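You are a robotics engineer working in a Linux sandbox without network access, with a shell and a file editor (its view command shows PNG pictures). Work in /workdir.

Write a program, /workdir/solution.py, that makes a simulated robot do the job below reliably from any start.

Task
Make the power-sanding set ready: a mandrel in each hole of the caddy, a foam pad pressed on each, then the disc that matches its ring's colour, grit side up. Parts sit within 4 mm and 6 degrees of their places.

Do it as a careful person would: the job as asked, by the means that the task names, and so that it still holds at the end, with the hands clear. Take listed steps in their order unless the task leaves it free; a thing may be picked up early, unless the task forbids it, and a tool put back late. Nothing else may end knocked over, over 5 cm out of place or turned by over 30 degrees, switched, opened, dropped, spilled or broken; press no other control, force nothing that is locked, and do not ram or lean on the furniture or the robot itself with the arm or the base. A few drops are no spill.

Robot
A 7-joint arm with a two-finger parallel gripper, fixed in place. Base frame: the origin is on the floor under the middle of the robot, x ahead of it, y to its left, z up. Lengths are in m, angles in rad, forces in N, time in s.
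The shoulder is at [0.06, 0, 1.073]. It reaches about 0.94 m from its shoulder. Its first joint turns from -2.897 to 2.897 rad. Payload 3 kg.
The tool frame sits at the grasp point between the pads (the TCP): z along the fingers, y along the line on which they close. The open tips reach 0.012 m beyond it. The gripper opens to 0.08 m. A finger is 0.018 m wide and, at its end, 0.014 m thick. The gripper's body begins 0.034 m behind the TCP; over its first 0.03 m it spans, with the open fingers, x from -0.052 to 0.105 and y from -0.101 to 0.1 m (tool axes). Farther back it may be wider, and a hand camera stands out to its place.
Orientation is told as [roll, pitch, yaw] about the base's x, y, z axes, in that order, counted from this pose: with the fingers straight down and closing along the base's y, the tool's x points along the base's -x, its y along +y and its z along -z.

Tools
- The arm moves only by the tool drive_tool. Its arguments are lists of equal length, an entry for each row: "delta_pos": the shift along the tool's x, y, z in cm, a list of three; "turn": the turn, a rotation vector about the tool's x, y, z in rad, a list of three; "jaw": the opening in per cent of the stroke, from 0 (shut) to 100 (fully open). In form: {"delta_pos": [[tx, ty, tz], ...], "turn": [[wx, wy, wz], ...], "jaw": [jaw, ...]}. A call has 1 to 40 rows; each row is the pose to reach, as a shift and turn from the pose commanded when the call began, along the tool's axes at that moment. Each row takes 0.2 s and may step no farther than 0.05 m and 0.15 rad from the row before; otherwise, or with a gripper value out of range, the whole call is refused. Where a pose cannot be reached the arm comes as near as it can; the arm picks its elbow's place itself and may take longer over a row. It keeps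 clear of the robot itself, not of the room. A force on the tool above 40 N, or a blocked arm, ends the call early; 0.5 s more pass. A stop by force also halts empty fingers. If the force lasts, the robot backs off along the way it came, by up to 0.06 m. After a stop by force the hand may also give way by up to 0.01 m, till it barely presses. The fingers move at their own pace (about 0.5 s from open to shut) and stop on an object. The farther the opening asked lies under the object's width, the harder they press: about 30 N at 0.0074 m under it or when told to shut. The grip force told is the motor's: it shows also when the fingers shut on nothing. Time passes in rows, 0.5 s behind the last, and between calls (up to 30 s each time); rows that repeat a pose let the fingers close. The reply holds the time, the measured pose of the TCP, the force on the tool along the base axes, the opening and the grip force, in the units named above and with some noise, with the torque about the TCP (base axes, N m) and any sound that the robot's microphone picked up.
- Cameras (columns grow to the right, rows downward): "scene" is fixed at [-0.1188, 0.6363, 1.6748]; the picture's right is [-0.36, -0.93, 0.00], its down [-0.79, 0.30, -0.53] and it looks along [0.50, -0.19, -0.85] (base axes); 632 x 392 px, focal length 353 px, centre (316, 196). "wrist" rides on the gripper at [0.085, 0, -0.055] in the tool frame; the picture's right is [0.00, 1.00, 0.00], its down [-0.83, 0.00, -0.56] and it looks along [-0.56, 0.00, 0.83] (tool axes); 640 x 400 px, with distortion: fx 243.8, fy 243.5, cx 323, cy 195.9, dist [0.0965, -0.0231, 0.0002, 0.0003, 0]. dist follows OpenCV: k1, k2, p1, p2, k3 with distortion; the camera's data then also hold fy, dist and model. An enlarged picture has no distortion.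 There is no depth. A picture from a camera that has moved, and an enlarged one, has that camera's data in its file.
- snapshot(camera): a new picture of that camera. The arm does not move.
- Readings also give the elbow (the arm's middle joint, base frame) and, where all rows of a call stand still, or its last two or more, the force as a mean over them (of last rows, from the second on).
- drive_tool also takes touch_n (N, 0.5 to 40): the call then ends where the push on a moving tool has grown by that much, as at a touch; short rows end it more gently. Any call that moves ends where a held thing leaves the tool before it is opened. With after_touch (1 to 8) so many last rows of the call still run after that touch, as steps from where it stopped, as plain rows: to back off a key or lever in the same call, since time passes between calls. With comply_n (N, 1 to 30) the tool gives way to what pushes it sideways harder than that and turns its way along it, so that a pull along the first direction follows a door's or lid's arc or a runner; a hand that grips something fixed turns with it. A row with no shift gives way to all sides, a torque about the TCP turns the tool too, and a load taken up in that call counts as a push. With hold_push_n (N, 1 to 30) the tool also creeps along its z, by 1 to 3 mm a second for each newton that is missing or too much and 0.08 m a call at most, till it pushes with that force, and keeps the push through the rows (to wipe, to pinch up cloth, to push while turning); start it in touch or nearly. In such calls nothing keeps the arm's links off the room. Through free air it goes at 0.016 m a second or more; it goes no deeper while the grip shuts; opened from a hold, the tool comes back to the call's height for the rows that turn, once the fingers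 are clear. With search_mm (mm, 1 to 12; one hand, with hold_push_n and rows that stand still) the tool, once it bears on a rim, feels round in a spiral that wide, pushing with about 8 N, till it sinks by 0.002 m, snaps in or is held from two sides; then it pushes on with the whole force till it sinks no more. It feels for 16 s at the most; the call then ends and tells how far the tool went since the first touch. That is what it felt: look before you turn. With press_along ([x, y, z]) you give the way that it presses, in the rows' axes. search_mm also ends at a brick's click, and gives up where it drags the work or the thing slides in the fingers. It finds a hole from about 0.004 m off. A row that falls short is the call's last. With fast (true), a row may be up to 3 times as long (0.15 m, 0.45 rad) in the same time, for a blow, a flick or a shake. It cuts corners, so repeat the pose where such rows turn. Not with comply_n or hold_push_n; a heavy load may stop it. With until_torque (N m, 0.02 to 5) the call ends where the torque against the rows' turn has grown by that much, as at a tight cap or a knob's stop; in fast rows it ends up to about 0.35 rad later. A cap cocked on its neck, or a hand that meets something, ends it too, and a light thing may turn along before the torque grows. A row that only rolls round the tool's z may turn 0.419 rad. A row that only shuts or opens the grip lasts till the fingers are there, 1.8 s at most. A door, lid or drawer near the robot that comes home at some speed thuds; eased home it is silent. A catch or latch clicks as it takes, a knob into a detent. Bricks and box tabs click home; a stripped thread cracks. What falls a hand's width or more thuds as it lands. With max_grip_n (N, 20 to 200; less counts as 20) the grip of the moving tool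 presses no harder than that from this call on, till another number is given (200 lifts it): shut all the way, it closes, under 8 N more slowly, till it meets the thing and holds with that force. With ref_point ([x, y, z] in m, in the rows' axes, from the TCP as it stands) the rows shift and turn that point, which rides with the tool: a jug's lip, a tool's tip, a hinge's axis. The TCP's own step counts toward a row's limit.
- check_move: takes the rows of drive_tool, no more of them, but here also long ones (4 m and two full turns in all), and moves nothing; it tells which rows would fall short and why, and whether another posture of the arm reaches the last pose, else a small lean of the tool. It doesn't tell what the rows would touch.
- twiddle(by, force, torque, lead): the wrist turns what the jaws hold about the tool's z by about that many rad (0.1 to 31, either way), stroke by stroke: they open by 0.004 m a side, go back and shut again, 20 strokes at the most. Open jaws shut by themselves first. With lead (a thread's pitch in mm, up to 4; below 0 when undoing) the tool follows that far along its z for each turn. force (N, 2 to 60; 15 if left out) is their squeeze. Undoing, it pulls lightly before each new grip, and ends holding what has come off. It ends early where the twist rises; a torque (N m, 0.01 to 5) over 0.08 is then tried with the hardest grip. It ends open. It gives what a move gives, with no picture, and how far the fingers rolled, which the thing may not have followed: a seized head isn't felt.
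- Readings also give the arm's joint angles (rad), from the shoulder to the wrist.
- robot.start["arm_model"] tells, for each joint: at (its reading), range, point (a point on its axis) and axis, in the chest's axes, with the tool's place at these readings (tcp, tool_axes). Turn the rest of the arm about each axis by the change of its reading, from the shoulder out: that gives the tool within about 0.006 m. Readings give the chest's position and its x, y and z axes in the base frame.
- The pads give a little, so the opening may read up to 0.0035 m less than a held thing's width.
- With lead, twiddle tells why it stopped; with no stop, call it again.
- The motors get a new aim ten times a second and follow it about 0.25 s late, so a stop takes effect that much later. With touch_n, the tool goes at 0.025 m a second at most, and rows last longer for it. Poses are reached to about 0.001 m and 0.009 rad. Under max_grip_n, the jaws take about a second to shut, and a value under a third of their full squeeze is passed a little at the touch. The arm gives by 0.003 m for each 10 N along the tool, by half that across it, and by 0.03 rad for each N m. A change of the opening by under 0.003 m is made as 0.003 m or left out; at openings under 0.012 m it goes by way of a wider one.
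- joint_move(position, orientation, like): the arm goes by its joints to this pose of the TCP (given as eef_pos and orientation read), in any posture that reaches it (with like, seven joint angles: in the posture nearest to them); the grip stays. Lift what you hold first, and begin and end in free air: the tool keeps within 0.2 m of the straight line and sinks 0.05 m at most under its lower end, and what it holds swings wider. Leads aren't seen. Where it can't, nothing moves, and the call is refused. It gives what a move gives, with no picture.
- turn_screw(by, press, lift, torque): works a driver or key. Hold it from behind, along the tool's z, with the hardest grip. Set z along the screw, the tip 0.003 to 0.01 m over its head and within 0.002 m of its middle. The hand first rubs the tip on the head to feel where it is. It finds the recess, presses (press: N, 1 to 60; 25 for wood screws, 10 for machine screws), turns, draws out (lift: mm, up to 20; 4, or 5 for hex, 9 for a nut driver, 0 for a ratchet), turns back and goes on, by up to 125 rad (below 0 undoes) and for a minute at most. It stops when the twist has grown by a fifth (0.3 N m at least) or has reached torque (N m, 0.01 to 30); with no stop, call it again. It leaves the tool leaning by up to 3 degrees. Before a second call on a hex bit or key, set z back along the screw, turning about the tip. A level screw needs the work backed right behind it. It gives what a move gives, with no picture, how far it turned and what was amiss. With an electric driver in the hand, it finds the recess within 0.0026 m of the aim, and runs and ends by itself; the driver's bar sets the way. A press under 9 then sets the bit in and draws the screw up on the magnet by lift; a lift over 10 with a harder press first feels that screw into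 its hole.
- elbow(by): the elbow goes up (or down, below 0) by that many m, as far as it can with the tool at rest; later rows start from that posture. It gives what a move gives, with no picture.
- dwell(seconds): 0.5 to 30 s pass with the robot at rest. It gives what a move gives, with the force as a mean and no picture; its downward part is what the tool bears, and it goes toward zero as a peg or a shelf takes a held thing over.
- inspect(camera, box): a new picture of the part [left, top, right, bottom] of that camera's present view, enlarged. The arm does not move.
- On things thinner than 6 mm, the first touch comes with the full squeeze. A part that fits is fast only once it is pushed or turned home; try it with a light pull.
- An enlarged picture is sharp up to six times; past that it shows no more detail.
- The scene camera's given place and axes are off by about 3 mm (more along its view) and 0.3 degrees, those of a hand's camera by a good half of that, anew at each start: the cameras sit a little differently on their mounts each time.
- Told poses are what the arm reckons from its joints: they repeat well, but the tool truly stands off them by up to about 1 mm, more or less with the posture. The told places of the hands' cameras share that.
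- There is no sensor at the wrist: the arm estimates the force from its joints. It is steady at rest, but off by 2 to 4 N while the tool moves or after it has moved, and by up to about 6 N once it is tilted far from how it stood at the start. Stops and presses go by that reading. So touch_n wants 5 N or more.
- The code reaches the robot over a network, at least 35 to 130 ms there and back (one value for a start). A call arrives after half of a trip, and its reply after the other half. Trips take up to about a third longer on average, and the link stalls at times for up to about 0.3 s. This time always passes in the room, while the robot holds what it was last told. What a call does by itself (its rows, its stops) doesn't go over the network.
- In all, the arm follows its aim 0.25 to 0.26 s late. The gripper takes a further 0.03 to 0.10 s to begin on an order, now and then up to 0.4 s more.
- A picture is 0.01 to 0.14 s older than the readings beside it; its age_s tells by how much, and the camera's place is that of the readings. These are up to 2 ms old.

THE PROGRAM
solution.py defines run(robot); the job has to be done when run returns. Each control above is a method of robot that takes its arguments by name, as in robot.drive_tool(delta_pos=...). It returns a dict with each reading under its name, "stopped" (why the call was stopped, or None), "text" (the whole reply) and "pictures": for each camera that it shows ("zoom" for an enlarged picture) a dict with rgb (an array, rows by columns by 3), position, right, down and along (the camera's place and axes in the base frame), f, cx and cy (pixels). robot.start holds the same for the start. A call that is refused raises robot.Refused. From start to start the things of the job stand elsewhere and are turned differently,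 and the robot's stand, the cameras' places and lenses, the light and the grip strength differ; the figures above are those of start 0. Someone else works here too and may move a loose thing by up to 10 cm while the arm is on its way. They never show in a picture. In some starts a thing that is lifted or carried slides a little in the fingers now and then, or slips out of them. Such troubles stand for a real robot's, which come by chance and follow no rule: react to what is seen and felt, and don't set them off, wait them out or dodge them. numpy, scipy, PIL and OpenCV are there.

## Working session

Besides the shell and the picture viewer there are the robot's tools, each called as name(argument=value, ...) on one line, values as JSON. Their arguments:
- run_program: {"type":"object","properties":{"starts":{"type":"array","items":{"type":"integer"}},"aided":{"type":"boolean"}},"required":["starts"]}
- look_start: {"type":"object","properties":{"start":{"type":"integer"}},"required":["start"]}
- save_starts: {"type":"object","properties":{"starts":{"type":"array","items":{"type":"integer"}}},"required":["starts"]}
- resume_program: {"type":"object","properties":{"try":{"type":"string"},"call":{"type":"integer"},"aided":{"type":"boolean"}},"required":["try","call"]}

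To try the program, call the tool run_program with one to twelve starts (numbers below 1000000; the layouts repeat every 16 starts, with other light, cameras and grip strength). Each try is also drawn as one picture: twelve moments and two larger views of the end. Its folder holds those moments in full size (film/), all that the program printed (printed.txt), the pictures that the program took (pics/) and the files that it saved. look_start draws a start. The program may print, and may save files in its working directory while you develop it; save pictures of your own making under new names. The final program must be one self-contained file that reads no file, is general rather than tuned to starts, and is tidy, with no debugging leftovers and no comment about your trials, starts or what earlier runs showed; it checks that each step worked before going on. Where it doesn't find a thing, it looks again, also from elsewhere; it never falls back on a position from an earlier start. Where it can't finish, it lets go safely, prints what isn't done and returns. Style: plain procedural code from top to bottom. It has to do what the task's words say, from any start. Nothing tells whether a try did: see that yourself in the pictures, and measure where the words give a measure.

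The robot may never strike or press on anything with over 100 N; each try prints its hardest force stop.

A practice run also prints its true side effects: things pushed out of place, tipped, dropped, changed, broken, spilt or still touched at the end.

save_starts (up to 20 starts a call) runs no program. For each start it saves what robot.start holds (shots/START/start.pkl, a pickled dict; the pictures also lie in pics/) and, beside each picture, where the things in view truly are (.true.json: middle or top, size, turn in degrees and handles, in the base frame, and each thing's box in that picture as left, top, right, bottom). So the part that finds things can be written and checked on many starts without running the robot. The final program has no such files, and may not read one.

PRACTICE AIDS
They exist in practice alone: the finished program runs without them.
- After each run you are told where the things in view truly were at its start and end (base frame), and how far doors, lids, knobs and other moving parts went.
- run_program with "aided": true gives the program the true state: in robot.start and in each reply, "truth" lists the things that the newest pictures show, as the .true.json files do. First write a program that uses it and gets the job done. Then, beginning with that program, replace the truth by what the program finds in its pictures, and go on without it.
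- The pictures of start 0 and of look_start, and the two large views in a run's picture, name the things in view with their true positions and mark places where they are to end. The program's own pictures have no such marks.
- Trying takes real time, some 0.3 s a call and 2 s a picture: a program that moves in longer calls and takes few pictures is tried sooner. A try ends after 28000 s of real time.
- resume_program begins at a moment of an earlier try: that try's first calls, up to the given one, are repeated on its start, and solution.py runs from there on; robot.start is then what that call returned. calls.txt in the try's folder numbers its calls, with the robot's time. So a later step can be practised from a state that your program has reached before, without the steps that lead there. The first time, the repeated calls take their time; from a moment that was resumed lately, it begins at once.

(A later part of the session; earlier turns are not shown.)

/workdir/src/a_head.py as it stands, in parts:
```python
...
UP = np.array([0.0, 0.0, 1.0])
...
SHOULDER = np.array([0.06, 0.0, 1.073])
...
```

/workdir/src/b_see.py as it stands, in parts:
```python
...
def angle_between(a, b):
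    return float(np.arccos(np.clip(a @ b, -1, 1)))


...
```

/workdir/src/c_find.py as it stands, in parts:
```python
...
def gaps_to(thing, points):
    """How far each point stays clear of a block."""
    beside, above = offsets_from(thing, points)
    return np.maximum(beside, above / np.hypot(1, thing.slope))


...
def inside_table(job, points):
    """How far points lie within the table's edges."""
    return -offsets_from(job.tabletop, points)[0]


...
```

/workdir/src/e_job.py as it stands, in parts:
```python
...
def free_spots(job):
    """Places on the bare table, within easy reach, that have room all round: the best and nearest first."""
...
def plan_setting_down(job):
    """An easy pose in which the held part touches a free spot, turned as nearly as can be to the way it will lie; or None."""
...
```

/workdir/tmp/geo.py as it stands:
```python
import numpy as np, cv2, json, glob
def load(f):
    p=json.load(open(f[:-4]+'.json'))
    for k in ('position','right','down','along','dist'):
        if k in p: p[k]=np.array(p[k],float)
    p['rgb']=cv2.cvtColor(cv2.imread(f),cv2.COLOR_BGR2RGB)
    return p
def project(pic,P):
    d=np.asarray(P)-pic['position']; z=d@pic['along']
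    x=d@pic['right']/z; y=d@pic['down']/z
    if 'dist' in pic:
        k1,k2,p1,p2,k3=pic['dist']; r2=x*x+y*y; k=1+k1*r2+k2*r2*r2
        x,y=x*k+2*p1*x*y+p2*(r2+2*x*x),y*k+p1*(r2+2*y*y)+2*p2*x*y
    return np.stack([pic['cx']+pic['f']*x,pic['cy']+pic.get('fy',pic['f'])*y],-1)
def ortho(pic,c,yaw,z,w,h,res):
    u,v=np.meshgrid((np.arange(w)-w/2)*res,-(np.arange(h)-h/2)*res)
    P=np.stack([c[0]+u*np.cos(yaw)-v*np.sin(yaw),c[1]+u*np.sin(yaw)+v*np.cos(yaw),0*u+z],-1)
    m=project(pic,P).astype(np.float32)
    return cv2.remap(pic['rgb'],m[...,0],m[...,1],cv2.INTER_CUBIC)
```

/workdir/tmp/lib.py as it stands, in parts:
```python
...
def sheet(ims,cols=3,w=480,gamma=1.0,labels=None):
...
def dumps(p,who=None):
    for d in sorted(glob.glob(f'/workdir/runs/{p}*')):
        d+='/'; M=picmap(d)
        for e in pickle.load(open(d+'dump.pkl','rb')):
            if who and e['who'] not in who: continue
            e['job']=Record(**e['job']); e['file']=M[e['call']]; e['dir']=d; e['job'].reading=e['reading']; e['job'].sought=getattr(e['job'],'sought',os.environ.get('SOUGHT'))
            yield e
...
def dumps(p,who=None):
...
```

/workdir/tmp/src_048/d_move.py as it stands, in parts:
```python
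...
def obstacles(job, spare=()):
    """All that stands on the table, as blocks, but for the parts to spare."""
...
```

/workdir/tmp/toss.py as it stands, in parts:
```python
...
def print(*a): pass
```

```bash
cd /workdir; cat src/z_dev.py; cat tmp/toss.py; cat tmp/res.py; cat tmp/sum.sh tmp/lg.sh tmp/ev.sh; ls runs | tail -12
```

```text
# ---- development log (not part of the final program)
import json as _json, time as _time, traceback as _tb
_DROP = {}; _rng = np.random.default_rng()
_T = []; _LOG = []; _J = [None]; _N = [0]
def _log(*a): _LOG.append('[%d] ' % _N[0] + ' '.join(str(x) for x in a))
def _f(v, k=1e3): return np.round(np.array(v) * k, 1).tolist()
def _tilt(a): return round(np.degrees(angle_between(a, UP)), 1)
_TR = {'mandrel': 'sanding mandrel', 'pad': 'foam pad', 'disc': 'abrasive disc'}
def _true(kind, top, axis):
    mid = top - axis * (0.0235 if kind == 'mandrel' else THICKNESS[kind] / 2)
    T = [t for t in _T if t['name'] == _TR[kind]]
    if not T: return ''
    t = min(T, key=lambda t: np.linalg.norm(mid - t['centre']))
    if np.linalg.norm(mid - t['centre']) > 0.03: return ''
    return 'ERR %s truetilt %s' % (_f(mid - t['centre']), t['tilt'])
class _Robot:
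    def __init__(s, r): s._r = r; s.start = r.start; s.Refused = r.Refused
    def __getattr__(s, name):
        def call(**k):
            _N[0] += 1
            if name == 'drive_tool' and _DROP and _J[0].held and is_holding(_J[0]) and len(k) == 3:
                way = np.linalg.norm(np.diff([[0, 0, 0]] + k['delta_pos'], axis=0), axis=1) / 100
                hits = np.flatnonzero(_rng.random(len(way)) < _DROP.get(_J[0].held.kind, 0) * (way + 0.004) * (way > 0.001))
                if len(hits):
                    n = hits[0]
                    k = dict(delta_pos=k['delta_pos'][:n + 1] + [k['delta_pos'][n]] * 3, turn=k['turn'][:n + 1] + [k['turn'][n]] * 3, jaw=k['jaw'][:n] + [68 if _J[0].held.kind != 'disc' else 70] * 4)
                    r = s._r.drive_tool(**k); r['stopped'] = 'INJECTED DROP of %s' % _J[0].held.colour
                    _log('  STOP', r['stopped'], r['eef_pos'], r.get('heard'))
                    return r
            try: r = getattr(s._r, name)(**k)
            except s.Refused as e:
                _log('  REFUSED FAILED', name, str(e)[:100]); raise
            if name == 'check_move':
                if 'would fall short' in r: _log('  check_move', len(k['jaw']), r['text'][17:40], r['text'][r['text'].index('('):][:110])
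                return r
            if name == 'joint_move': _log('  JOINT_MOVE', r['joint angles'])
            if r.get('truth'): _T[:] = r['truth']
            extra = {q: r[q] for q in r if 'sound' in q or 'hear' in q}
            if r.get('stopped') or extra: _log('  STOP', name, (r['stopped'] or '')[:110], extra, r.get('eef_pos'), r.get('gripper_width'))
            return r
        return call
def _wrap(name, show):
    f = globals()[name]
    def g(*a, **k):
        r = f(*a, **k); m = show(r, *a, **k)
        if m: _log(name, m)
        return r
    globals()[name] = g
_last = [None]
_fp = fit_part
_nf = [0]; _best = [0]
def fit_part(*a, **k):
    r = _fp(*a, **k); _last[0] = r; _nf[0] += 1; _best[0] = max(_best[0], r.share); return r
_wrap('note', lambda r, job, reply: _J.__setitem__(0, job))
_wrap('study_table', lambda r, job: 'FAILED' if not r else 'caddy %s %s card %s' % (_f(job.caddy), ''.join(c[0] for c in job.rings), bool(job.card)))
_wrap('plan_grasp', lambda r, job, p: '%s %s at %s tilt %s -> ' % (p.kind, p.colour, _f(p.top), _tilt(p.axis)) + ('None' if r is None else 'lean %.0f yaw %.0f gap %.1f stretch %.3f cost %.2f' % (np.degrees(np.arctan2(-r.grip.axis[0], -r.grip.axis[2])), np.degrees(coordinates(r.position, r.axes)[6] - azimuth(r.position)), r.gap * 1e3, stretch_of(r.position, r.axes), r.cost)))
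_wrap('measure_part', lambda r, *a: _last.__setitem__(0, r))
_hsv = [None]
_wrap('median_colour', lambda r, *a: _hsv.__setitem__(0, np.round(r, 2).tolist()))
_wrap('remeasure', lambda r, job, p, v: '  %s %s %d views share %.2f at %s tilt %s %s' % (r, p.colour, len(v), _last[0].share, _f(p.top), _tilt(p.axis), _true(p.kind, p.top, p.axis)))
_wrap('identify', lambda r, job, p: '%s %s at %s tilt %s %s' % (p.kind, p.colour, _f(p.top), _tilt(p.axis), _true(p.kind, p.top, p.axis)))
_wrap('grasp_holds', lambda r, *a: None if r else '  no')
_wrap('reach_for', lambda r, job, p, v: '  %s share %.2f q %s' % (r is not None, _last[0].share, _f(job.reading['joint angles'], 1)))
_wrap('measure_held', lambda r, job: '  %s%s share %.2f top %s axis %s w %.1f f %.0f %s' % (r, ' MULTI' if _nf[0] > 3 else '', _best[0], _f(job.held.top), _f(job.held.axis[:2], 57.3), job.reading['gripper_width'] * 1e3, job.reading['gripper_force'], _true(job.held.kind, job.position + job.axes @ job.held.top, job.axes @ job.held.axis)))
_wrap('measure_seat', lambda r, job, h: '  hole %d %s' % (h, None if r is None else _f(r - seat_of(job, h))))
_aim = [None]
_wrap('measure_seat', lambda r, job, h: _aim.__setitem__(0, r))
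def _bias(r, job, h, p):
    if _aim[0] is None or _last[0].share < .6: return None
    y = unit(job.axes[:, 1] * [1, 1, 0]); x = np.cross(UP, y); d = _last[0].top - _aim[0]; e = _aim[0] - top_at(hole_places(job.caddy)[h], p.kind); _aim[0] = None
    return 'BIAS %s %.2f %.2f %.2f aim %.2f %.2f %.2f lean %.0f' % (p.kind, 1e3 * d @ x, 1e3 * d @ y, 1e3 * d[2], 1e3 * e @ x, 1e3 * e @ y, 1e3 * e[2], np.degrees(np.arcsin(job.axes[2, 0])))
_wrap('is_seated', _bias)
_wrap('lower_mandrel', lambda r, job, p, a: '  %s off %s' % (r, _f(job.position - p)))
_wrap('lower_flat', lambda r, job, p, a, t: '  off %s' % _f(job.position - p))
_wrap('is_seated', lambda r, job, h, p: '  %s hole %d share %.2f off %s tilt %s %s' % (r, h, _last[0].share, _f(_last[0].top - top_at(hole_places(job.caddy)[h], p.kind)), _tilt(_last[0].axis), _true(p.kind, _last[0].top, _last[0].axis)))
_wrap('press', lambda r, job, h: '  %s' % r)
_wrap('travel', lambda r, job, p, a, g=None: None if r else 'FAILED to %s at %s q %s' % (_f(p), _f(job.position), _f(job.reading['joint angles'], 1)))
_wrap('survey', lambda r, job: 'loose %s stacks %s trays %d' % ([sum(p.kind == k for p in job.loose) for k in KINDS], [len(s) for s in job.stacks], len(job.trays)))
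_wrap('look_round', lambda r, job, p: 'loose %s' % [sum(p.kind == k for p in job.loose) for k in KINDS])
_cs = [None]
_wrap('fit_caddy', lambda r, *a: _cs.__setitem__(0, r))
_wrap('follow_caddy', lambda r, job, v: '  %s share %.2f moved %.1f' % (r, _cs[0][1], 1e3 * np.linalg.norm(hole_places(_cs[0][0]) - hole_places(job.caddy), axis=1).max()) + (' NOW %s' % _f(job.caddy) if _cs[0][0] is job.caddy else ''))
_wrap('set_aside', lambda r, job: 'at %s' % _f(job.position))
_wrap('seat', lambda r, job: None if r is not None else 'FAILED holding %s at %s' % (is_holding(job), _f(job.position)))
_wrap('mend_posture', lambda r, job: None)
_wrap('stay', lambda r, job, rows=3, **k: k and '  %s F %s z %.4f' % (list(k), _f(r, 1), job.position[2]))
import pickle as _pk, copy as _cp
_DUMP = []
_lk = look
def look(job, *a, **k):
    v = _lk(job, *a, **k); _nf[0] = 0; _best[0] = 0
    _DUMP.append(_cp.deepcopy(dict(call=_N[0], who=_tb.extract_stack()[-2].name, truth=list(_T), reading={q: job.reading[q] for q in ('gripper_width', 'gripper_force')},
                      job={q: x for q, x in vars(job).items() if q not in ('robot', 'reading', 'camera')})))
    return v
_run = run
def run(robot):
    t0 = _time.process_time()
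    try:
        _run(_Robot(robot))
    except Exception:
        _log(_tb.format_exc()); print(_tb.format_exc()[-600:])
    finally:
        _log('stacks', [len(s) for s in _J[0].stacks])
        _log('end: clock', _J[0].reading['clock'], 'cpu %.0f' % (_time.process_time() - t0))
        if _T: _log('RESULT', _judge())
        open('log.txt', 'w').write('\n'.join(_LOG) + '\n')
        _pk.dump(_DUMP, open('dump.pkl', 'wb'))
def _judge():
    out = []; job = _J[0]
    lists = [e['truth'] for e in _DUMP[::-1][:14]]
    c = [t for T in lists for t in T if t['name'] == 'mandrel caddy'][0]; y = np.radians(c['yaw'])
    worst = 0; tilt = 0
    for place in hole_places(np.array([*(np.array(c['centre']) + 0.008 * heading(y + np.pi / 2)), y])):
        row = ''
        for kind, z in zip(KINDS, (0.776, 0.805, 0.8135)):
            near = [t for T in lists for t in T if t['name'] == _TR[kind] and np.linalg.norm(np.array(t['centre'])[:2] - place[:2]) < 0.02]
            if not near: row += '?'; continue
            e = np.linalg.norm(np.array(near[0]['centre']) - [*place[:2], z]); worst = max(worst, e); tilt = max(tilt, near[0]['tilt'])
            row += str(min(9, int(round(e * 1e3))))
        out.append(row)
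    return '%s worst %.1f mm %d deg' % (' '.join(out), worst * 1e3, tilt)

_seat = seat; _TOSS = [0]
def seat(job):
    if job.held.kind == 'mandrel' and angle_between(job.held.axis, -UP) < 0.7 and _rng.random() < 0.6 and _TOSS[0] < 12:
        home = job.position.copy()
        for _ in range(30):
            spot = home + _rng.uniform(0.03, 0.10) * heading(_rng.uniform(0, 6.3)); spot[2] = job.table + _rng.uniform(0.085, 0.11)
            if inside_table(job, spot) < 0.07 or np.linalg.norm((spot - SHOULDER)[:2]) > 0.82: continue
            if any(np.linalg.norm((p.top - spot)[:2]) < 0.07 for p in job.loose + stacked_parts(job)): continue
            pose = best_pose(job, job.held, spot, turn(_rng.uniform(0, 0.5) * heading(_rng.uniform(0, 6.3))) @ UP, OPEN, obstacles(job))
            if pose and pose.gap > 0.01 and travel(job, pose.position, pose.axes):
                _TOSS[0] += 1; _log('TOSS', _f(spot))
                set_jaw(job, OPEN); job.held = None; stay(job)
                move(job, np.array([*job.position[:2], job.table + 0.16]))
                look_from(job, np.array([*home[:2], job.caddy[2]]), 0.24)
                return None
    return _seat(job)
_fa = fit_all
def fit_all(job, kind):
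    if kind == 'mandrel' and not getattr(job, 'once', 0):
        job.once = 1; _fa(job, kind)
def check_stacks(job): pass
def _judge(): return 'tosses %d' % _TOSS[0]
def print(*a): pass
import glob as _glob
def _resume(robot, folder, call):
    entry = [e for e in _pk.load(open('/workdir/runs/%s/dump.pkl' % folder, 'rb')) if e['call'] <= call][-1]
    robot.start['arm_model'] = _pk.load(open(_glob.glob('/workdir/shots/*/start.pkl')[0], 'rb'))['arm_model']
    job = Record(**entry['job']); job.robot = robot; job.held = None; job.jaw = OPEN
    note(job, robot.start); set_jaw(job, OPEN)
    job.camera = make_view(robot.snapshot(camera='wrist')['pictures']['wrist'])
    job.camera.eye, job.camera.axes = (job.camera.eye - job.position) @ job.axes, job.camera.axes @ job.axes
    return job
#!/bin/sh
# sum.sh RUN : one line of results and the notable events of each try
for d in $(ls -d /workdir/runs/$1* | sort -t t -k3 -n); do
 echo "== $(basename $d) $(grep -h 'RESULT\|end:\|^\[[0-9]*] stacks' $d/log.txt | cut -d' ' -f2- | tr '\n' ' ') multi $(grep -c MULTI $d/log.txt) search $(grep -c search_mm $d/log.txt) replans $(grep -c 'grasp_holds' $d/log.txt)"
 grep -h "FAILED\|False\|JOINT\|heard\|set_aside\|None$\|NOW\|Error\|check_move\|STOP" $d/log.txt | grep -v "changed by as much\|it sank and bears\|travel FAILED\|seat FAILED holding False\|measure_held   False" | sed "s/the commanded pose[^{]*//; s/drive_tool stopped in//; s/   */ /g" | cut -c1-${2:-150} | head -${3:-12}
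done
#!/bin/sh
# lg.sh RUN from to
awk -v a=$2 -v b=$3 '{n=substr($1,2,length($1)-2)+0; if(n>=a&&n<=b) print}' $(ls -d /workdir/runs/$1* | tail -1)/log.txt | sed 's/the commanded pose[^{]*//; s/stopped in row//; s/drive_tool//; s/   */ /g' | cut -c1-${4:-190}
#!/bin/sh
# ev.sh RUN from to : the story of the loose parts
/workdir/tmp/lg.sh $1 $2 $3 200 | grep "TOSS\|plan_grasp\|remeasure False\|set_aside\|FAILED\|look_round\|survey\|is_seated [TF]\|reach_for False\|heard\|limit\|NOW\|JOINT" | sed 's/mandrel black //; s/ERR.*true/T/; s/stretch [0-9.]* //; s/share //; s/\.[0-9]\([],]\)/\1/g; s/plan_grasp/pg/; s/remeasure/rm/; s/views//; s/ q \[.*//; s/look_round loose/lr/' | cut -c1-${4:-110}
048_start345
048_start349
048_start350
049_start350
055_start2006
055_start2021
055_start2042
055_start2056
055_start2060
055_start2062
055_start2069
055_start2096
```

```bash
cd /workdir; tmp/ev.sh 055_start2062 60 420 130 | head -70
```

```text
[73] lr [7, 7, 6]
[77] pg at [735, 398, 773] tilt 47.3 -> None
[77] reach_for False 0.94
[81] pg at [622, 210, 794] tilt 0.3 -> lean 0 yaw 92 gap 15.4 cost 0.31
[112] is_seated True hole 0 0.91 off [0, 0, -0] tilt 0.5 Ttilt 0
[116] pg at [533, 237, 785] tilt 0.4 -> lean 0 yaw 86 gap 20.1 cost 0.12
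[129] TOSS [567, 295, 842]
[146] lr [6, 7, 6]
[150] pg at [514, 260, 739] tilt 179.5 -> lean -147 yaw 72 gap 6.5 cost 16.37
[163] seat FAILED holding True at [513, 261, 799]
[170] set_aside at [644, -503, 830]
[179] lr [6, 7, 6]
[183] pg at [598, -502, 739] tilt 179.7 -> lean -147 yaw 42 gap 6.2 cost 16.27
[196] seat FAILED holding True at [598, -501, 799]
[202] set_aside at [647, -506, 831]
[211] lr [6, 7, 6]
[216] pg at [702, 344, 793] tilt 0.3 -> lean 0 yaw 54 gap 16.2 cost 0.33
[229] TOSS [671, 355, 840]
[246] lr [6, 7, 6]
[250] pg at [646, 342, 772] tilt 59.5 -> lean -39 yaw -13 gap 3.5 cost 2.31
[265] TOSS [728, 322, 838]
[282] lr [6, 7, 6]
[286] pg at [697, 441, 785] tilt 0.7 -> lean 0 yaw 108 gap 21.1 cost 0.26
[299] TOSS [654, 519, 842]
[300] STOP {'heard': 'thud'} [0.6548, 0.5201, 0.8538] 0.0683
[317] lr [8, 7, 6]
[321] pg at [585, 579, 765] tilt 59.9 -> None
[321] reach_for False 0.85
[325] pg at [574, 416, 765] tilt 59.6 -> lean -39 yaw 20 gap 6.8 cost 1.85
[354] is_seated True hole 2 1.00 off [0, 0, -0] tilt 0.2 Ttilt 0
[358] rm False black 1  -0.61 at [589, 447, 785] tilt 0.5 
[362] rm False black 1  0.39 at [912, 227, 767] tilt 139.5 
[368] rm False black 1  0.57 at [580, -611, 785] tilt 131.0 
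[373] pg at [734, 398, 772] tilt 47.7 -> lean -45 yaw 28 gap -2.7 cost 8.49
[402] is_seated True hole 3 1.00 off [0, -0, -0] tilt 0.4 
[406] pg at [755, 345, 772] tilt 59.5 -> None
[406] reach_for False 0.81
[411] pg at [605, -507, 739] tilt 179.5 -> lean -147 yaw 39 gap 7.4 cost 16.19
```

```bash
cd /workdir; tmp/lg.sh 055_start2062 140 215 170; cat tmp/pc.py
```

```text
[146] look_round loose [6, 7, 6]
[150] remeasure True black 1 views share 0.81 at [514.1, 260.7, 739.5] tilt 179.5 ERR [0.9, -0.2, -0.0] truetilt 180
[150] plan_grasp mandrel black at [514.1, 260.7, 739.5] tilt 179.5 -> lean -147 yaw 72 gap 6.5 stretch 0.429 cost 16.37
[153] remeasure True black 2 views share 0.78 at [513.8, 259.6, 739.6] tilt 179.2 ERR [0.7, -1.1, 0.1] truetilt 180
[155] remeasure True black 3 views share 0.86 at [513.4, 260.2, 739.4] tilt 179.7 ERR [0.4, -0.7, -0.1] truetilt 180
[158] reach_for True share 0.90 q [0.5, 0.5, -0.1, 2.2, 1.2, 0.6, -2.4]
[163] measure_held True MULTI share 0.27 top [21.8, -0.0, 33.5] axis [31.2, -0.0] w 4.7 f 8 ERR [-0.0, 0.7, 0.2] truetilt 180
[163] seat FAILED holding True at [513.0, 261.7, 799.7]
[170] set_aside at [644.1, -503.6, 830.8]
[179] look_round loose [6, 7, 6]
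[183] remeasure True black 1 views share 0.81 at [598.7, -502.3, 739.4] tilt 179.7 ERR [0.8, -1.1, -0.1] truetilt 180
[183] plan_grasp mandrel black at [598.7, -502.3, 739.4] tilt 179.7 -> lean -147 yaw 42 gap 6.2 stretch 0.593 cost 16.27
[186] remeasure True black 2 views share 0.77 at [597.9, -501.8, 739.5] tilt 179.4 ERR [0.1, -0.7, 0.0] truetilt 180
[188] remeasure True black 3 views share 0.83 at [597.5, -501.7, 739.3] tilt 179.9 ERR [-0.5, -0.7, -0.2] truetilt 180
[191] reach_for True share 0.90 q [-0.9, 0.9, 0.2, 1.6, 0.9, 0.3, -1.6]
[196] measure_held True MULTI share 0.27 top [21.8, -0.0, 33.5] axis [31.2, -0.0] w 4.7 f 8 ERR [1.0, -0.8, 0.1] truetilt 180
[196] seat FAILED holding True at [598.9, -501.8, 799.6]
[202] set_aside at [647.9, -506.6, 831.4]
[211] look_round loose [6, 7, 6]
from lib import *
# pc.py RUN cols width gamma call call ...   (nearest earlier picture of each call)
d=rundir(sys.argv[1]); M=picmap(d)
ns=[max(k for k in M if k<=int(a)) for a in sys.argv[5:]]
sheet([load(M[n])['rgb'] for n in ns],int(sys.argv[2]),int(sys.argv[3]),float(sys.argv[4]),ns); print(ns)
```

```bash
cd /workdir; cat tmp/t45.py; cat tmp/lib.py; sed -n '/^1[56][0-9]/p;/^17[0-2]/p' runs/055_start2062/calls.txt | cut -c1-150
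```

```text
from lib import *
e=[e for e in dumps('048_start345') if e['call']==279][0]; j=e['job']; j.robot=None
for L,shank in [(54,0),(72,0),(90,0),(0,0),(-60,0),(-90,0),(45,1),(0,1),(-45,1),(90,1)]:
    g=shank_grip(np.radians(L)) if shank else grip_for('mandrel',np.radians(L),'deep')
    j.held=Record(kind='mandrel',colour='black',top=g.top,axis=g.axis); t=time.process_time()
    p=plan_setting_down(j); a=p.axes@g.axis
    ly=part_at('mandrel',p.position*[1,1,0]+.7625*UP,turn(1.04*unit(np.cross(UP,a)))@UP); ly.colour='black'; h=j.held; j.held=None; g2=plan_grasp(j,ly)
    print(L,shank,'regrasp',g2 and round(g2.cost,1),'tilt %.0f'%np.degrees(angle_between(a,UP)),'facing %.0f'%np.degrees(angle_between(unit(a*[1,1,0]),-heading(azimuth(p.position)))),'cost %.2f'%p.cost,p.position,'t %.1f'%(time.process_time()-t))
import sys,glob,json,pickle,time
exec(''.join(open(f).read() for f in sorted(glob.glob('/workdir/src/[a-y]_*.py'))))
from geo import load
def truths():
    for f in sorted(glob.glob('/workdir/runs/00[89]_*/truth.json'),key=lambda f:int(f.split('start')[1].split('/')[0])):
        yield f[:-10],json.load(open(f))['things']
def true_pose(T):
    c=[t for t in T if t['name']=='mandrel caddy'][0]; y=np.radians(c['yaw'])
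    return np.array([*(np.array(c['centre'])+0.008*heading(y+np.pi/2)+[0,0,.018]),y])
np.set_printoptions(precision=2,suppress=True,linewidth=170)
import os
def rundir(p): return sorted(glob.glob(f'/workdir/runs/{p}*'))[-1]+'/'
def picmap(d):
    calls=[int(l.split()[0]) for l in open(d+'calls.txt') if l.split()[-1] in('snapshot','inspect')]
    fs=sorted([f for f in glob.glob(d+'pics/*.png') if not os.path.basename(f).startswith('000_')],key=lambda f:int(os.path.basename(f).split('_')[0]))
    if len(fs)<len(calls)-5:
        n=int(open(d+'log.txt').read().split('\n')[-2].split(']')[0][1:]); last=int(open(d+'calls.txt').read().split('\n')[-2].split()[0]); calls=[c-(last-n) for c in calls[-len(fs):]]
    return dict(zip(calls,fs))
def sheet(ims,cols=3,w=480,gamma=1.0,labels=None):
    ims=[cv2.resize(i,(w,int(w*i.shape[0]/i.shape[1])),interpolation=cv2.INTER_AREA) for i in ims]
    if labels:
        for i,l in zip(ims,labels): cv2.putText(i,str(l),(3,15),0,0.5,(255,255,0),1)
    while len(ims)%cols: ims.append(ims[0]*0)
    rows=[]
    for k in range(0,len(ims),cols):
        h=max(i.shape[0] for i in ims[k:k+cols]); rows.append(np.hstack([cv2.copyMakeBorder(i,0,h-i.shape[0],0,0,0) for i in ims[k:k+cols]]))
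    cv2.imwrite('/workdir/tmp/a.png',(255*(np.vstack(rows)[...,::-1]/255)**gamma).astype(np.uint8))
def dumps(p,who=None):
    for d in sorted(glob.glob(f'/workdir/runs/{p}*')):
        d+='/'; M=picmap(d)
        for e in pickle.load(open(d+'dump.pkl','rb')):
            if who and e['who'] not in who: continue
            e['job']=Record(**e['job']); e['file']=M[e['call']]; e['dir']=d; e['job'].reading=e['reading']; e['job'].sought=getattr(e['job'],'sought',os.environ.get('SOUGHT'))
            yield e
def view_of(e):
    j=e['job']; pic=load(e['file']); v=make_view(pic,j.gain,j.mount); v.raw=pic['rgb']
    for low,high,_ in hand_boxes(e['reading']['gripper_width'])[:4]: hide(v,box_corners(low,high)@j.axes.T+j.position)
    if j.card and 'wrist' in e['file']: hide(v,card_corners(j.card))
    return v
def dots(v,P,W,im,col=(0,255,0),r=14):
    for p,w in zip(project(v,P),W):
        if w>0: cv2.circle(im,tuple(np.int32(np.clip(p,-999,3000)*16)),r,col,-1,cv2.LINE_AA,4)
_fe=fit_edges; LAST={}
def fit_edges(views,model,*a):
    r=_fe(views,model,*a); LAST.update(model=model,values=r[0]); return r
def overlay(v,gamma=.6):
    im=(255*(v.raw/255)**gamma).astype(np.uint8); P,D,W=LAST['model'](LAST['values'],v); dots(v,P,W,im); return im
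def overlay2(v,centre,half=.036,gamma=.5,z=3):
    P,D,W=LAST['model'](LAST['values'],v); px=project(v,P); n=unit(project(v,P+1e-4*D)-px)[:,::-1]*[1,-1]
    size=v.focal[0]/np.linalg.norm(v.eye-centre); gap,con=nearest_edges(v,px,n,max(2,.0004*size))
    ok=np.clip((con-.02)/.04,0,1)*np.clip(2-np.abs(gap)/max(.8,.0002*size),0,1)
    im=cv2.resize((255*(v.raw/255)**gamma).astype(np.uint8),None,fx=z,fy=z,interpolation=cv2.INTER_CUBIC)
    for p,w,o in zip(px,W,ok):
        if w>0: cv2.circle(im,tuple(np.int32(np.clip(p*z+(z-1)/2,-999,9000))),2 if w>.5 else 1,(0,255,0) if o>.5 else (255,0,0),-1)
    c=np.int32(project(v,centre)*z); r=int(half*size*z); im=cv2.copyMakeBorder(im,r,r,r,r,0)
    return im[c[1]:c[1]+2*r,c[0]:c[0]+2*r].copy()
_dumps=dumps; _G={}
def dumps(p,who=None):
    first={}
    for e in _dumps(p):
        d=e['dir']; j=e['job']
        if d not in first: first[d]=e
        if j.caddy is not None and d not in _G and first[d]['who']=='overview' and first[d]['call']<12 and e is not first[d]:
            j0=first[d]['job']; g=j0.gain; j0.gain=1.0; _G[d]=read_light(j,view_of(first[d])); j0.gain=g
        if d in _G and not os.environ.get('OLDGAIN'): j.gain=_G[d]
        if not who or e['who'] in who: yield e
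150 204.8 s inspect
151 207.7 s check_move
152 212.1 s drive_tool
153 212.2 s inspect
154 216.7 s drive_tool
155 216.8 s inspect
156 219.9 s drive_tool
157 219.9 s inspect
158 220.9 s drive_tool
159 222.7 s drive_tool
160 223.8 s drive_tool
161 225.2 s drive_tool
162 225.3 s inspect
163 226.3 s drive_tool
164 227.4 s check_move
165 232.0 s drive_tool
166 233.9 s drive_tool
167 237.6 s drive_tool
168 240.9 s drive_tool
169 245.2 s drive_tool
170 246.7 s drive_tool
171 246.8 s check_move
172 249.5 s drive_tool
```

```bash
cd /workdir/tmp; cat > t50.py <<'E'
from lib import *
for e in dumps('055_start2062'):
    if e['call']==162: break
j=e['job']; j.robot=None
print(j.held, j.reading, j.jaw)
t=time.process_time(); p=plan_setting_down(j); a=p.axes@j.held.axis
print('tilt %.0f'%np.degrees(angle_between(a,UP)),p.position,p.cost,p.gap,'lean',np.degrees(np.arcsin(p.axes[2,0])),time.process_time()-t)
print(free_spots(j))
E
python3 t50.py; cd ..; sed -n 1,400p src/b_see.py | grep -n "^def " 
```

```text
namespace(kind='mandrel', colour='black', top=array([ 0.02, -0.  ,  0.03]), axis=array([ 0.54, -0.  ,  0.84])) {'gripper_width': 0.0045, 'gripper_force': 8.6} 0.002
tilt 135 [ 0.6  -0.5   0.79] 5.6070174422780665 0.01286210764500284 lean 11.999999999999988 0.5920503799999999
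[[ 0.59 -0.5   0.74]]
3:def unit(v):
7:def turn(rotvec):
11:def heading(angle):
15:def azimuth(point):
20:def angle_between(a, b):
24:def swing(axis):
31:def spokes(axis, count):
40:def box_corners(low, high):
44:def part_at(kind, middle, axis):
49:def middle_of(part):
53:def part_points(part):
60:def camera_axes(picture):
64:def balanced(rgb, gain):
74:def make_view(picture, gain=1.0, mount=np.zeros(6)):
86:def project(view, points):
95:def sample(image, pixels):
100:def is_clear(view, pixels):
106:def hide(view, points):
112:def is_covered(view, points):
121:def level_grid(centre, half, step):
128:def from_above(view, grid):
134:def at_height(view, points, height):
139:def disk(radius):
143:def tidy(mask, operation, radius):
147:def hue_gap(hue, other):
151:def is_grey(hue, saturation):
156:def has_colour(rgb, colour):
166:def median_colour(view, points):
175:def nearest_edges(view, pixels, normals, reach):
192:def fit_edges(views, model, start, spread, reaches):
236:def flanks(kind):
243:def part_edges(kind, eye):
269:def fit_part(views, part, reach=0.006, spread=(0.01, 0.01, 0.01, 0.1, 0.1), across=heading(0), width=None):
295:def hole_places(pose):
300:def ring_edges(middles):
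305:def fit_caddy(views, pose, reach=0.012, height_spread=0.02):
310:def fit_mount(views, pose):
322:def edge_field(view, grid):
331:def templates(kind):
349:def search_part(view, kind, colour, point, heights):
374:def search_caddy(view, centre, half, heights):
```

```bash
cd /workdir; cat src/c_find.py
```

```text
# ---------------------------------------------------------------- finding things

def block(centre, yaw=0.0, half=(0.0, 0.0), radius=0.0, slope=0.0):
    """Something that stands on the table: a rounded rectangle about centre, which lies in its top."""
    return Record(centre=np.array(centre), yaw=yaw, half=np.array(half), radius=radius, slope=slope)


def block_around(cells, grid):
    """The smallest rectangular block that holds these cells of a grid, with its x along its length."""
    centre, size, angle = cv2.minAreaRect(np.float32(grid[cells][:, :2]))
    return block([*centre, grid[0, 0, 2]], np.radians(angle + 90 * (size[0] < size[1])), np.sort(size)[::-1] / 2)


def offsets_from(thing, points):
    """How far each point lies beside a block, and how far above it."""
    local = (points - thing.centre) @ turn(thing.yaw * UP)
    x, y = np.abs(local[..., 0]) - thing.half[0], np.abs(local[..., 1]) - thing.half[1]
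    beside = np.hypot(np.maximum(x, 0), np.maximum(y, 0)) + np.minimum(np.maximum(x, y), 0) - thing.radius
    return beside, local[..., 2] - thing.slope * local[..., 1]


def gaps_to(thing, points):
    """How far each point stays clear of a block."""
    beside, above = offsets_from(thing, points)
    return np.maximum(beside, above / np.hypot(1, thing.slope))


def blobs(mask, least):
    """The connected pieces of a mask that have at least so many cells."""
    count, labels, stats, _ = cv2.connectedComponentsWithStats(np.uint8(mask))
    return [labels == label for label in range(1, count) if stats[label, cv2.CC_STAT_AREA] >= least]


def colour_masks(job, view, grid):
    """Sorts the cells of a level grid by the colour that the view shows there, judged against the table's."""
    rgb, seen = from_above(view, grid)
    hue, saturation, value = cv2.split(cv2.cvtColor(rgb, cv2.COLOR_RGB2HSV))
    around = level_grid(np.array([*view.eye[:2], job.table]), 0.5, 0.01)
    rgb, usable = from_above(view, around)
    hsv = cv2.cvtColor(rgb, cv2.COLOR_RGB2HSV)[usable & (gaps_to(caddy_block(job), around) > 0.02)]
    wooden = hsv[(hue_gap(hsv[:, 0], WOOD_HUE) < 12) & (hsv[:, 1] > 0.2) & (hsv[:, 1] < 0.5) & (hsv[:, 2] > 0.2)]
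    wood = np.median(wooden, axis=0) if len(wooden) > 20 else (WOOD_HUE, 0.4, 0.5)
    light = value / wood[2]
    masks = {name: (hue_gap(hue, middle) < 18) & (saturation > 0.3) & (light > 0.5) for name, middle in HUES.items()}
    masks["yellow"] &= (hue > wood[0] + 7) & (saturation > 0.5)
    masks["white"] = (saturation < 0.14) & (light > 1.15)
    masks["pale"] = (saturation < 0.16) & (light > 0.9)
    masks["dull"] = (saturation < 0.7 * wood[1]) & (light > 0.7)
    masks["black"] = (saturation < 0.18) & (light < 0.42)
    masks["dim"] = (saturation < 0.75 * wood[1]) & (light < 0.68) & ((hue_gap(hue, MAT_HUE) > 70) | (saturation < 0.03))
    masks["orange"] = (hue_gap(hue, wood[0]) < 7) & (saturation > wood[1] + 0.1) & (light > 0.6)
    masks["wood"] = (hue_gap(hue, wood[0]) < 12) & (saturation > 0.2) & (light > 0.8)
    masks["mat"] = (hue_gap(hue, MAT_HUE) < 70) & (saturation > 0.03) & (saturation < 0.3) & (np.abs(light - 0.65) < 0.3)
    return {name: mask & seen for name, mask in masks.items()}


def caddy_block(job):
    return block(job.caddy[:3] + turn(job.caddy[3] * UP) @ CADDY_MIDDLE, job.caddy[3], CADDY_HALF)


def ring_samples(views, pose):
    """The red, green and blue that the views show in each of the caddy's rings."""
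    circles = hole_places(pose)[:, None] + 0.6 * RING_RADIUS * spokes(UP, 24)
    samples = np.hstack([sample(view.rgb, project(view, circles)) for view in views])
    shown = np.hstack([is_clear(view, project(view, circles)) for view in views])
    return np.array([np.median(ring[seen] if seen.any() else ring, axis=0) for ring, seen in zip(samples, shown)])


def read_rings(views, pose):
    """The names of the rings' colours."""
    hue, saturation, _ = cv2.cvtColor(np.float32([ring_samples(views, pose)]), cv2.COLOR_RGB2HSV)[0].T
    costs = [hue_gap(hue, middle) + 90 * (saturation < 0.15) for middle in HUES.values()] + [200 * saturation]
    return [COLOURS[index] for index in linear_sum_assignment(np.transpose(costs))[1]]


def read_light(job, view):
    """The gain that evens out the light in an unbalanced view: roughly by the rings, then by the table's wood."""
    gain = RINGS_RGB / ring_samples([view], job.caddy).mean(0)
    grid = level_grid(np.array([*job.caddy[:2], job.table]), 0.5, 0.01)
    rgb, seen = from_above(view, grid)
    hue, saturation, value = cv2.split(cv2.cvtColor(np.float32(rgb * gain), cv2.COLOR_RGB2HSV))
    wooden = (seen & (gaps_to(caddy_block(job), grid - UP) > 0.03) & (rgb.max(2) < 0.97)
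              & (hue_gap(hue, WOOD_HUE) < 14) & (np.abs(saturation - 0.39) < 0.17) & (value > 0.3))
    return WOOD_RGB / np.median(rgb[wooden], axis=0) if wooden.sum() > 100 else gain


def vote(job, views, height, colour, rivals):
    """A level grid round the caddy, and the cells that more views show in this colour than in a rival one."""
    grid = level_grid(np.array([*job.caddy[:2], job.table + height]), 0.7, CELL)
    masks = [colour_masks(job, view, grid) for view in views]
    return grid, sum(np.int32(mask[colour]) - sum(mask[rival] for rival in rivals) for mask in masks) > 0


def find_card(job, views):
    """The instruction card, found by its lower edge, as a sloping block; None if it doesn't show."""
    grid, paper = vote(job, views, 0.0, "pale", ["wood"])
    paper = np.float32(tidy(paper, cv2.MORPH_CLOSE, 2))
    offsets = level_grid(np.zeros(3), 80 * CELL, CELL)
    ahead = azimuth(job.caddy)
    best = (0.5, None, None)
    for yaw in ahead + np.radians(np.arange(-75, 75, 1.5)):
        along, back = np.abs(offsets @ heading(yaw - np.pi / 2)), offsets @ heading(yaw)
        inside = (along < CARD_WIDTH / 2) & (back >= 0) & (back < 0.01)
        outside = (along < CARD_WIDTH / 2 + 0.02) & (np.abs(back) < 0.01) & ~inside
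        scores = cv2.filter2D(paper, -1, inside / inside.sum() - 1.5 * outside / outside.sum())
        if scores.max() > best[0]:
            best = (scores.max(), yaw, grid.reshape(-1, 3)[np.argmax(scores)])
    _, yaw, foot = best
    if foot is None:
        return None
    middle = foot + (CARD_LEAN * heading(yaw) + CARD_HEIGHT * UP) / 2
    return block(middle, yaw - np.pi / 2, [CARD_WIDTH / 2 + 0.005, CARD_LEAN / 2], 0.0, CARD_HEIGHT / CARD_LEAN)


def card_corners(card):
    corners = box_corners([*-card.half, 0], [*card.half, 0])
    corners[:, 2] = card.slope * corners[:, 1]
    return corners @ turn(card.yaw * UP).T + card.centre


def find_rack(grid, wood, tray):
    """The three wooden bars of the mandrels' rack, if a tray holds them."""
    def score(middle):
        return sample(wood, (middle + cells - grid[0, 0])[..., :2] / CELL).mean()

    frame = turn(tray.yaw * UP)
    bars = np.outer([-BAR_PITCH, 0, BAR_PITCH], frame[:, 0])
    cells = bars[:, None] + (level_grid(np.zeros(3), 1, 0.125) * [*BAR_HALF, 0]).reshape(-1, 3) @ frame.T
    middle = max(level_grid(np.array([*tray.centre[:2], grid[0, 0, 2]]), 0.012, 0.002).reshape(-1, 3), key=score)
    return [block(middle + bar, tray.yaw, BAR_HALF) for bar in bars] if score(middle) > 0.45 else []


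def find_trays(job, views):
    """Blocks for the trays and for the rack in one of them."""
    grid, mat = vote(job, views, TRAY_HEIGHT, "mat", ["wood"])
    mat = tidy(tidy(mat, cv2.MORPH_OPEN, 2), cv2.MORPH_CLOSE, 0.035 / CELL)
    trays = [block_around(cells, grid) for cells in blobs(mat, 0.015 / CELL ** 2)]
    trays = [block(tray.centre, tray.yaw, tray.half + 0.005) for tray in trays if tray.half[0] < 0.22]
    grid, wood = vote(job, views, BAR_HEIGHT, "wood", ["mat"])
    return trays + [bar for tray in trays for bar in find_rack(grid, np.float32(wood), tray)]


def find_table(job, views):
    """The table's top, as far as the views show it."""
    grid, wood = vote(job, views, 0.0, "wood", ["black"])
    wood = tidy(tidy(wood, cv2.MORPH_OPEN, 3), cv2.MORPH_CLOSE, 0.03 / CELL)
    return block_around(max(blobs(wood, 1), key=np.sum), grid)


def walls_at(tabletop):
    """Tall blocks at the table's two ends, where a wall or a machine may stand."""
    beyond = (tabletop.half[0] + 1) * heading(tabletop.yaw)
    return [block(tabletop.centre + side * beyond + 2 * UP, tabletop.yaw, [1 + WALL_MARGIN, 2]) for side in (-1, 1)]


def inside_table(job, points):
    """How far points lie within the table's edges."""
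    return -offsets_from(job.tabletop, points)[0]


def nearest_hue(hue, hues):
    return min(hues, key=lambda colour: hue_gap(hue, hues[colour]))


def face_colour(view, part):
    """The colour of the face that a part turns to the camera."""
    hue, saturation, value = median_colour(view, middle_of(part) + 0.016 * spokes(part.axis, 24))
    if value >= 0.15 and not is_grey(hue, saturation):
        return nearest_hue(hue, {**HUES, "orange": WOOD_HUE})
    if value > (0.42 if part.kind == "mandrel" else 0.28):
        return "white"
    return "mat" if hue_gap(hue, MAT_HUE) < 55 and saturation > 0.03 else "black"


def shows_back(view, part):
    """Whether a pad or a disc turns its back, which is pale, to the camera."""
    return part.kind != "mandrel" and part.axis @ unit(view.eye - part.top) < -0.35


def colour_shown(view, part):
    return "white" if shows_back(view, part) else part.colour


def fit_resting(job, views, part):
    """Fits a loose part, and marks the fit down if it sinks into the table, floats, or doesn't show the part's colour."""
    covers = [thing for thing in [*job.trays, caddy_block(job)]
              if thing.centre[2] > job.table + 0.02 and gaps_to(thing, middle_of(part)) < 0.05]
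    fit, view = fit_part([Record(**{**vars(view), "covers": covers}) for view in views], part), views[-1]
    face = middle_of(fit) + np.linspace(0.004, 0.022, 4)[:, None, None] * spokes(fit.axis, 16)
    face = sample(view.rgb, project(view, face))
    if (fit.kind == "pad" and abs(fit.axis[2]) < 0.5 and abs(fit.axis @ unit(view.eye - fit.top)) > 0.35
            and shows_back(view, fit) == (has_colour(face, "orange").mean() > 0.5)):
        vars(fit).update(vars(part_at("pad", middle_of(fit), -fit.axis)))
    points, doubt = part_points(fit), 0.025 * np.linalg.norm(view.eye - fit.top)
    itself = [other for other in job.loose if other.kind == part.kind and np.linalg.norm(other.top - part.top) < 0.03]
    afloat = min(gaps_to(thing, points).min() for thing in obstacles(job, itself)) - 0.012
    sunk = job.table - points[:, 2].min()
    fit.colour = part.colour
    filled = has_colour(face, colour_shown(view, fit)).mean()
    fit.share -= 15 * max(sunk - doubt, afloat - doubt, 0) + max(0.7 - filled, 0)
    fit.top = at_height(view, fit.top, fit.top[2] + max(sunk, 0))
    fit.whole = is_clear(view, project(view, points)[None]).mean() > 0.9
    fit.trust = fit.share - np.linalg.norm(view.eye - fit.top) + 0.3 * fit.whole
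    return fit


def measure_part(job, views, part):
    """Fits a part from where it is believed to be; if that fits badly, searches all postures and those that look alike."""
    def fit_from(middle, axis):
        return fit_resting(job, views, Record(**vars(part_at(part.kind, middle, side * axis)), colour=part.colour))

    view, best = views[-1], fit_resting(job, views, part)
    if best.share > 0.85:
        return best
    side = -1 if shows_back(view, part) else 1
    guesses = search_part(view, part.kind, colour_shown(view, part), middle_of(part), job.table + np.array([0.003, 0.085]))
    found = sorted((fit_from(middle_of(guess), guess.axis) for guess in guesses), key=lambda fit: -fit.share)[:2]
    middle = middle_of(found[0])
    upright = [fit_from(at_height(view, middle, job.table + REST_HEIGHT[part.kind]), UP), fit_from(middle, UP)]
    for fit in found[:]:
        axis, sight = side * fit.axis, unit(view.eye - middle_of(fit))
        mirrored = 2 * (axis @ sight) * sight - axis
        found += [fit_from(middle_of(fit), twin) for twin in [mirrored, -mirrored, -axis][:3 if part.kind == "mandrel" else 1]]
    for fit in upright:
        if fit.share > best.share + 0.04:
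            best = fit
    fit = max(found, key=lambda fit: fit.share)
    return fit if fit.share > best.share + max(0.04, 0.25 * np.linalg.norm(view.eye - middle) - 0.02) else best


def is_wanted(job, colour):
    """Whether a face of this colour may belong to a part that is not yet in its place; a white one may be any part's back."""
    kind = KIND_OF[colour]
    stacks = [job.stacks[job.rings.index(colour)]] if colour in HUES else job.stacks
    return any(len(stack) <= KINDS.index(kind) for stack in stacks)


def patches(mask, grid, narrowest):
    """The middles of a mask's patches that may be parts. A slim patch must also be as long as a part is wide."""
    mask = tidy(mask, cv2.MORPH_CLOSE, 1)
    depth = cv2.GaussianBlur(cv2.distanceTransform(np.uint8(mask), cv2.DIST_L2, 5), (0, 0), 1.5) * SEARCH_STEP
    if narrowest < SLIM:
        blocks = [block_around(cells, grid) for cells in blobs(mask, 50) if depth[cells].max() > narrowest]
        return [patch.centre for patch in blocks if 0.02 < patch.half[0] < 0.032]
    return grid[(depth == cv2.dilate(depth, disk(10))) & (depth > narrowest) & (depth < 0.04)]


def stacked_parts(job):
    return [part for stack in job.stacks for part in stack]


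def behind(view, grid, clouds):
    """The cells of a grid that a view shows behind any of these clouds of points."""
    view = Record(**{**vars(view), "clear": np.ones_like(view.clear)})
    for points in clouds:
        hide(view, points)
    return ~is_clear(view, project(view, grid))


def accounted_for(job, view, grid, colour):
    """The cells in which a view shows a ring of this colour, or a part of this colour that is in its place."""
    cells = behind(view, grid, [part_points(part) for part in stacked_parts(job) if part.colour == colour])
    if colour in job.rings:
        ring = hole_places(job.caddy)[job.rings.index(colour)] + (RING_RADIUS + 0.002) * AROUND
        cells |= behind(view, grid, [ring]) & ~behind(view, grid, map(part_points, stacked_parts(job)))
    return cells


def spot_parts(job, view, centre, half):
    """The parts that a view shows within a square about centre."""
    grid = level_grid(np.array([*centre[:2], job.table + 0.025]), half, SEARCH_STEP)
    masks = colour_masks(job, view, grid)
    parts = []
    for sign, colour, narrowest in SIGNS + FAINT_SIGNS * (job.sought == "disc"):
        if not is_wanted(job, colour):
            continue
        kind, slim = KIND_OF[colour], narrowest < SLIM
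        for point in patches(masks[sign] & ~accounted_for(job, view, grid, colour), grid, narrowest):
            taken = any(np.linalg.norm(at_height(view, middle_of(other), point[2]) - point) < 0.025 for other in parts)
            if taken or inside_table(job, point) < -0.03 or (slim and gaps_to(caddy_block(job), point) < 0.02):
                continue
            part = part_at(kind, at_height(view, point, job.table + REST_HEIGHT[kind]), UP)
            part.colour = colour
            part = measure_part(job, [view], part)
            if (part.share > (0.75 if slim else 0.6) and face_colour(view, part) == colour_shown(view, part)
                    and inside_table(job, at_height(view, middle_of(part), job.table)) > 0.01
                    and middle_of(part)[2] - job.table < 0.11 and all(gaps_to(wall, part.top) > 0 for wall in job.walls)
                    and all(np.linalg.norm(middle_of(part) - middle_of(other)) > 0.02 for other in parts)):
                parts.append(part)
    return parts
```

```bash
cd /workdir/tmp; cat > t51.py <<'E'
from lib import *
def draw(j,name):
    im=np.zeros((300,480,3),np.uint8)
    g=np.stack(np.meshgrid(1.1-np.arange(300)*.003,0.72-np.arange(480)*.003,indexing='ij'),-1); P=np.dstack([g,np.full(g.shape[:2],j.table)])
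    im[inside_table(j,P)>0]=(120,100,70)
    r=np.linalg.norm((P-SHOULDER)[...,:2],axis=-1)
    for o in obstacles(j)[1:]:
        im[gaps_to(o,P-UP)<=0]=np.random.randint(60,255,3)
    im[(np.abs(r-.45)<.002)|(np.abs(r-.75)<.002)]=255
    for s in free_spots(j): cv2.circle(im,(int((0.72-s[1])/.003),int((1.1-s[0])/.003)),3,(255,0,0),-1)
    cv2.putText(im,name,(3,15),0,.5,(255,255,0),1)
    return im
ims=[]
for d in sorted(glob.glob('/workdir/runs/046*'))+sorted(glob.glob('/workdir/runs/055_start2062')):
    E=pickle.load(open(d+'/dump.pkl','rb')); e=[e for e in E if e['who']=='fit_one'][0]; j=Record(**e['job']); j.sought=None
    if not hasattr(j,'walls'): j.walls=[]
    ims.append(draw(j,d[-8:]))
sheet(ims[1:],3,480)
E
python3 t51.py
```

```text
(no output)
```

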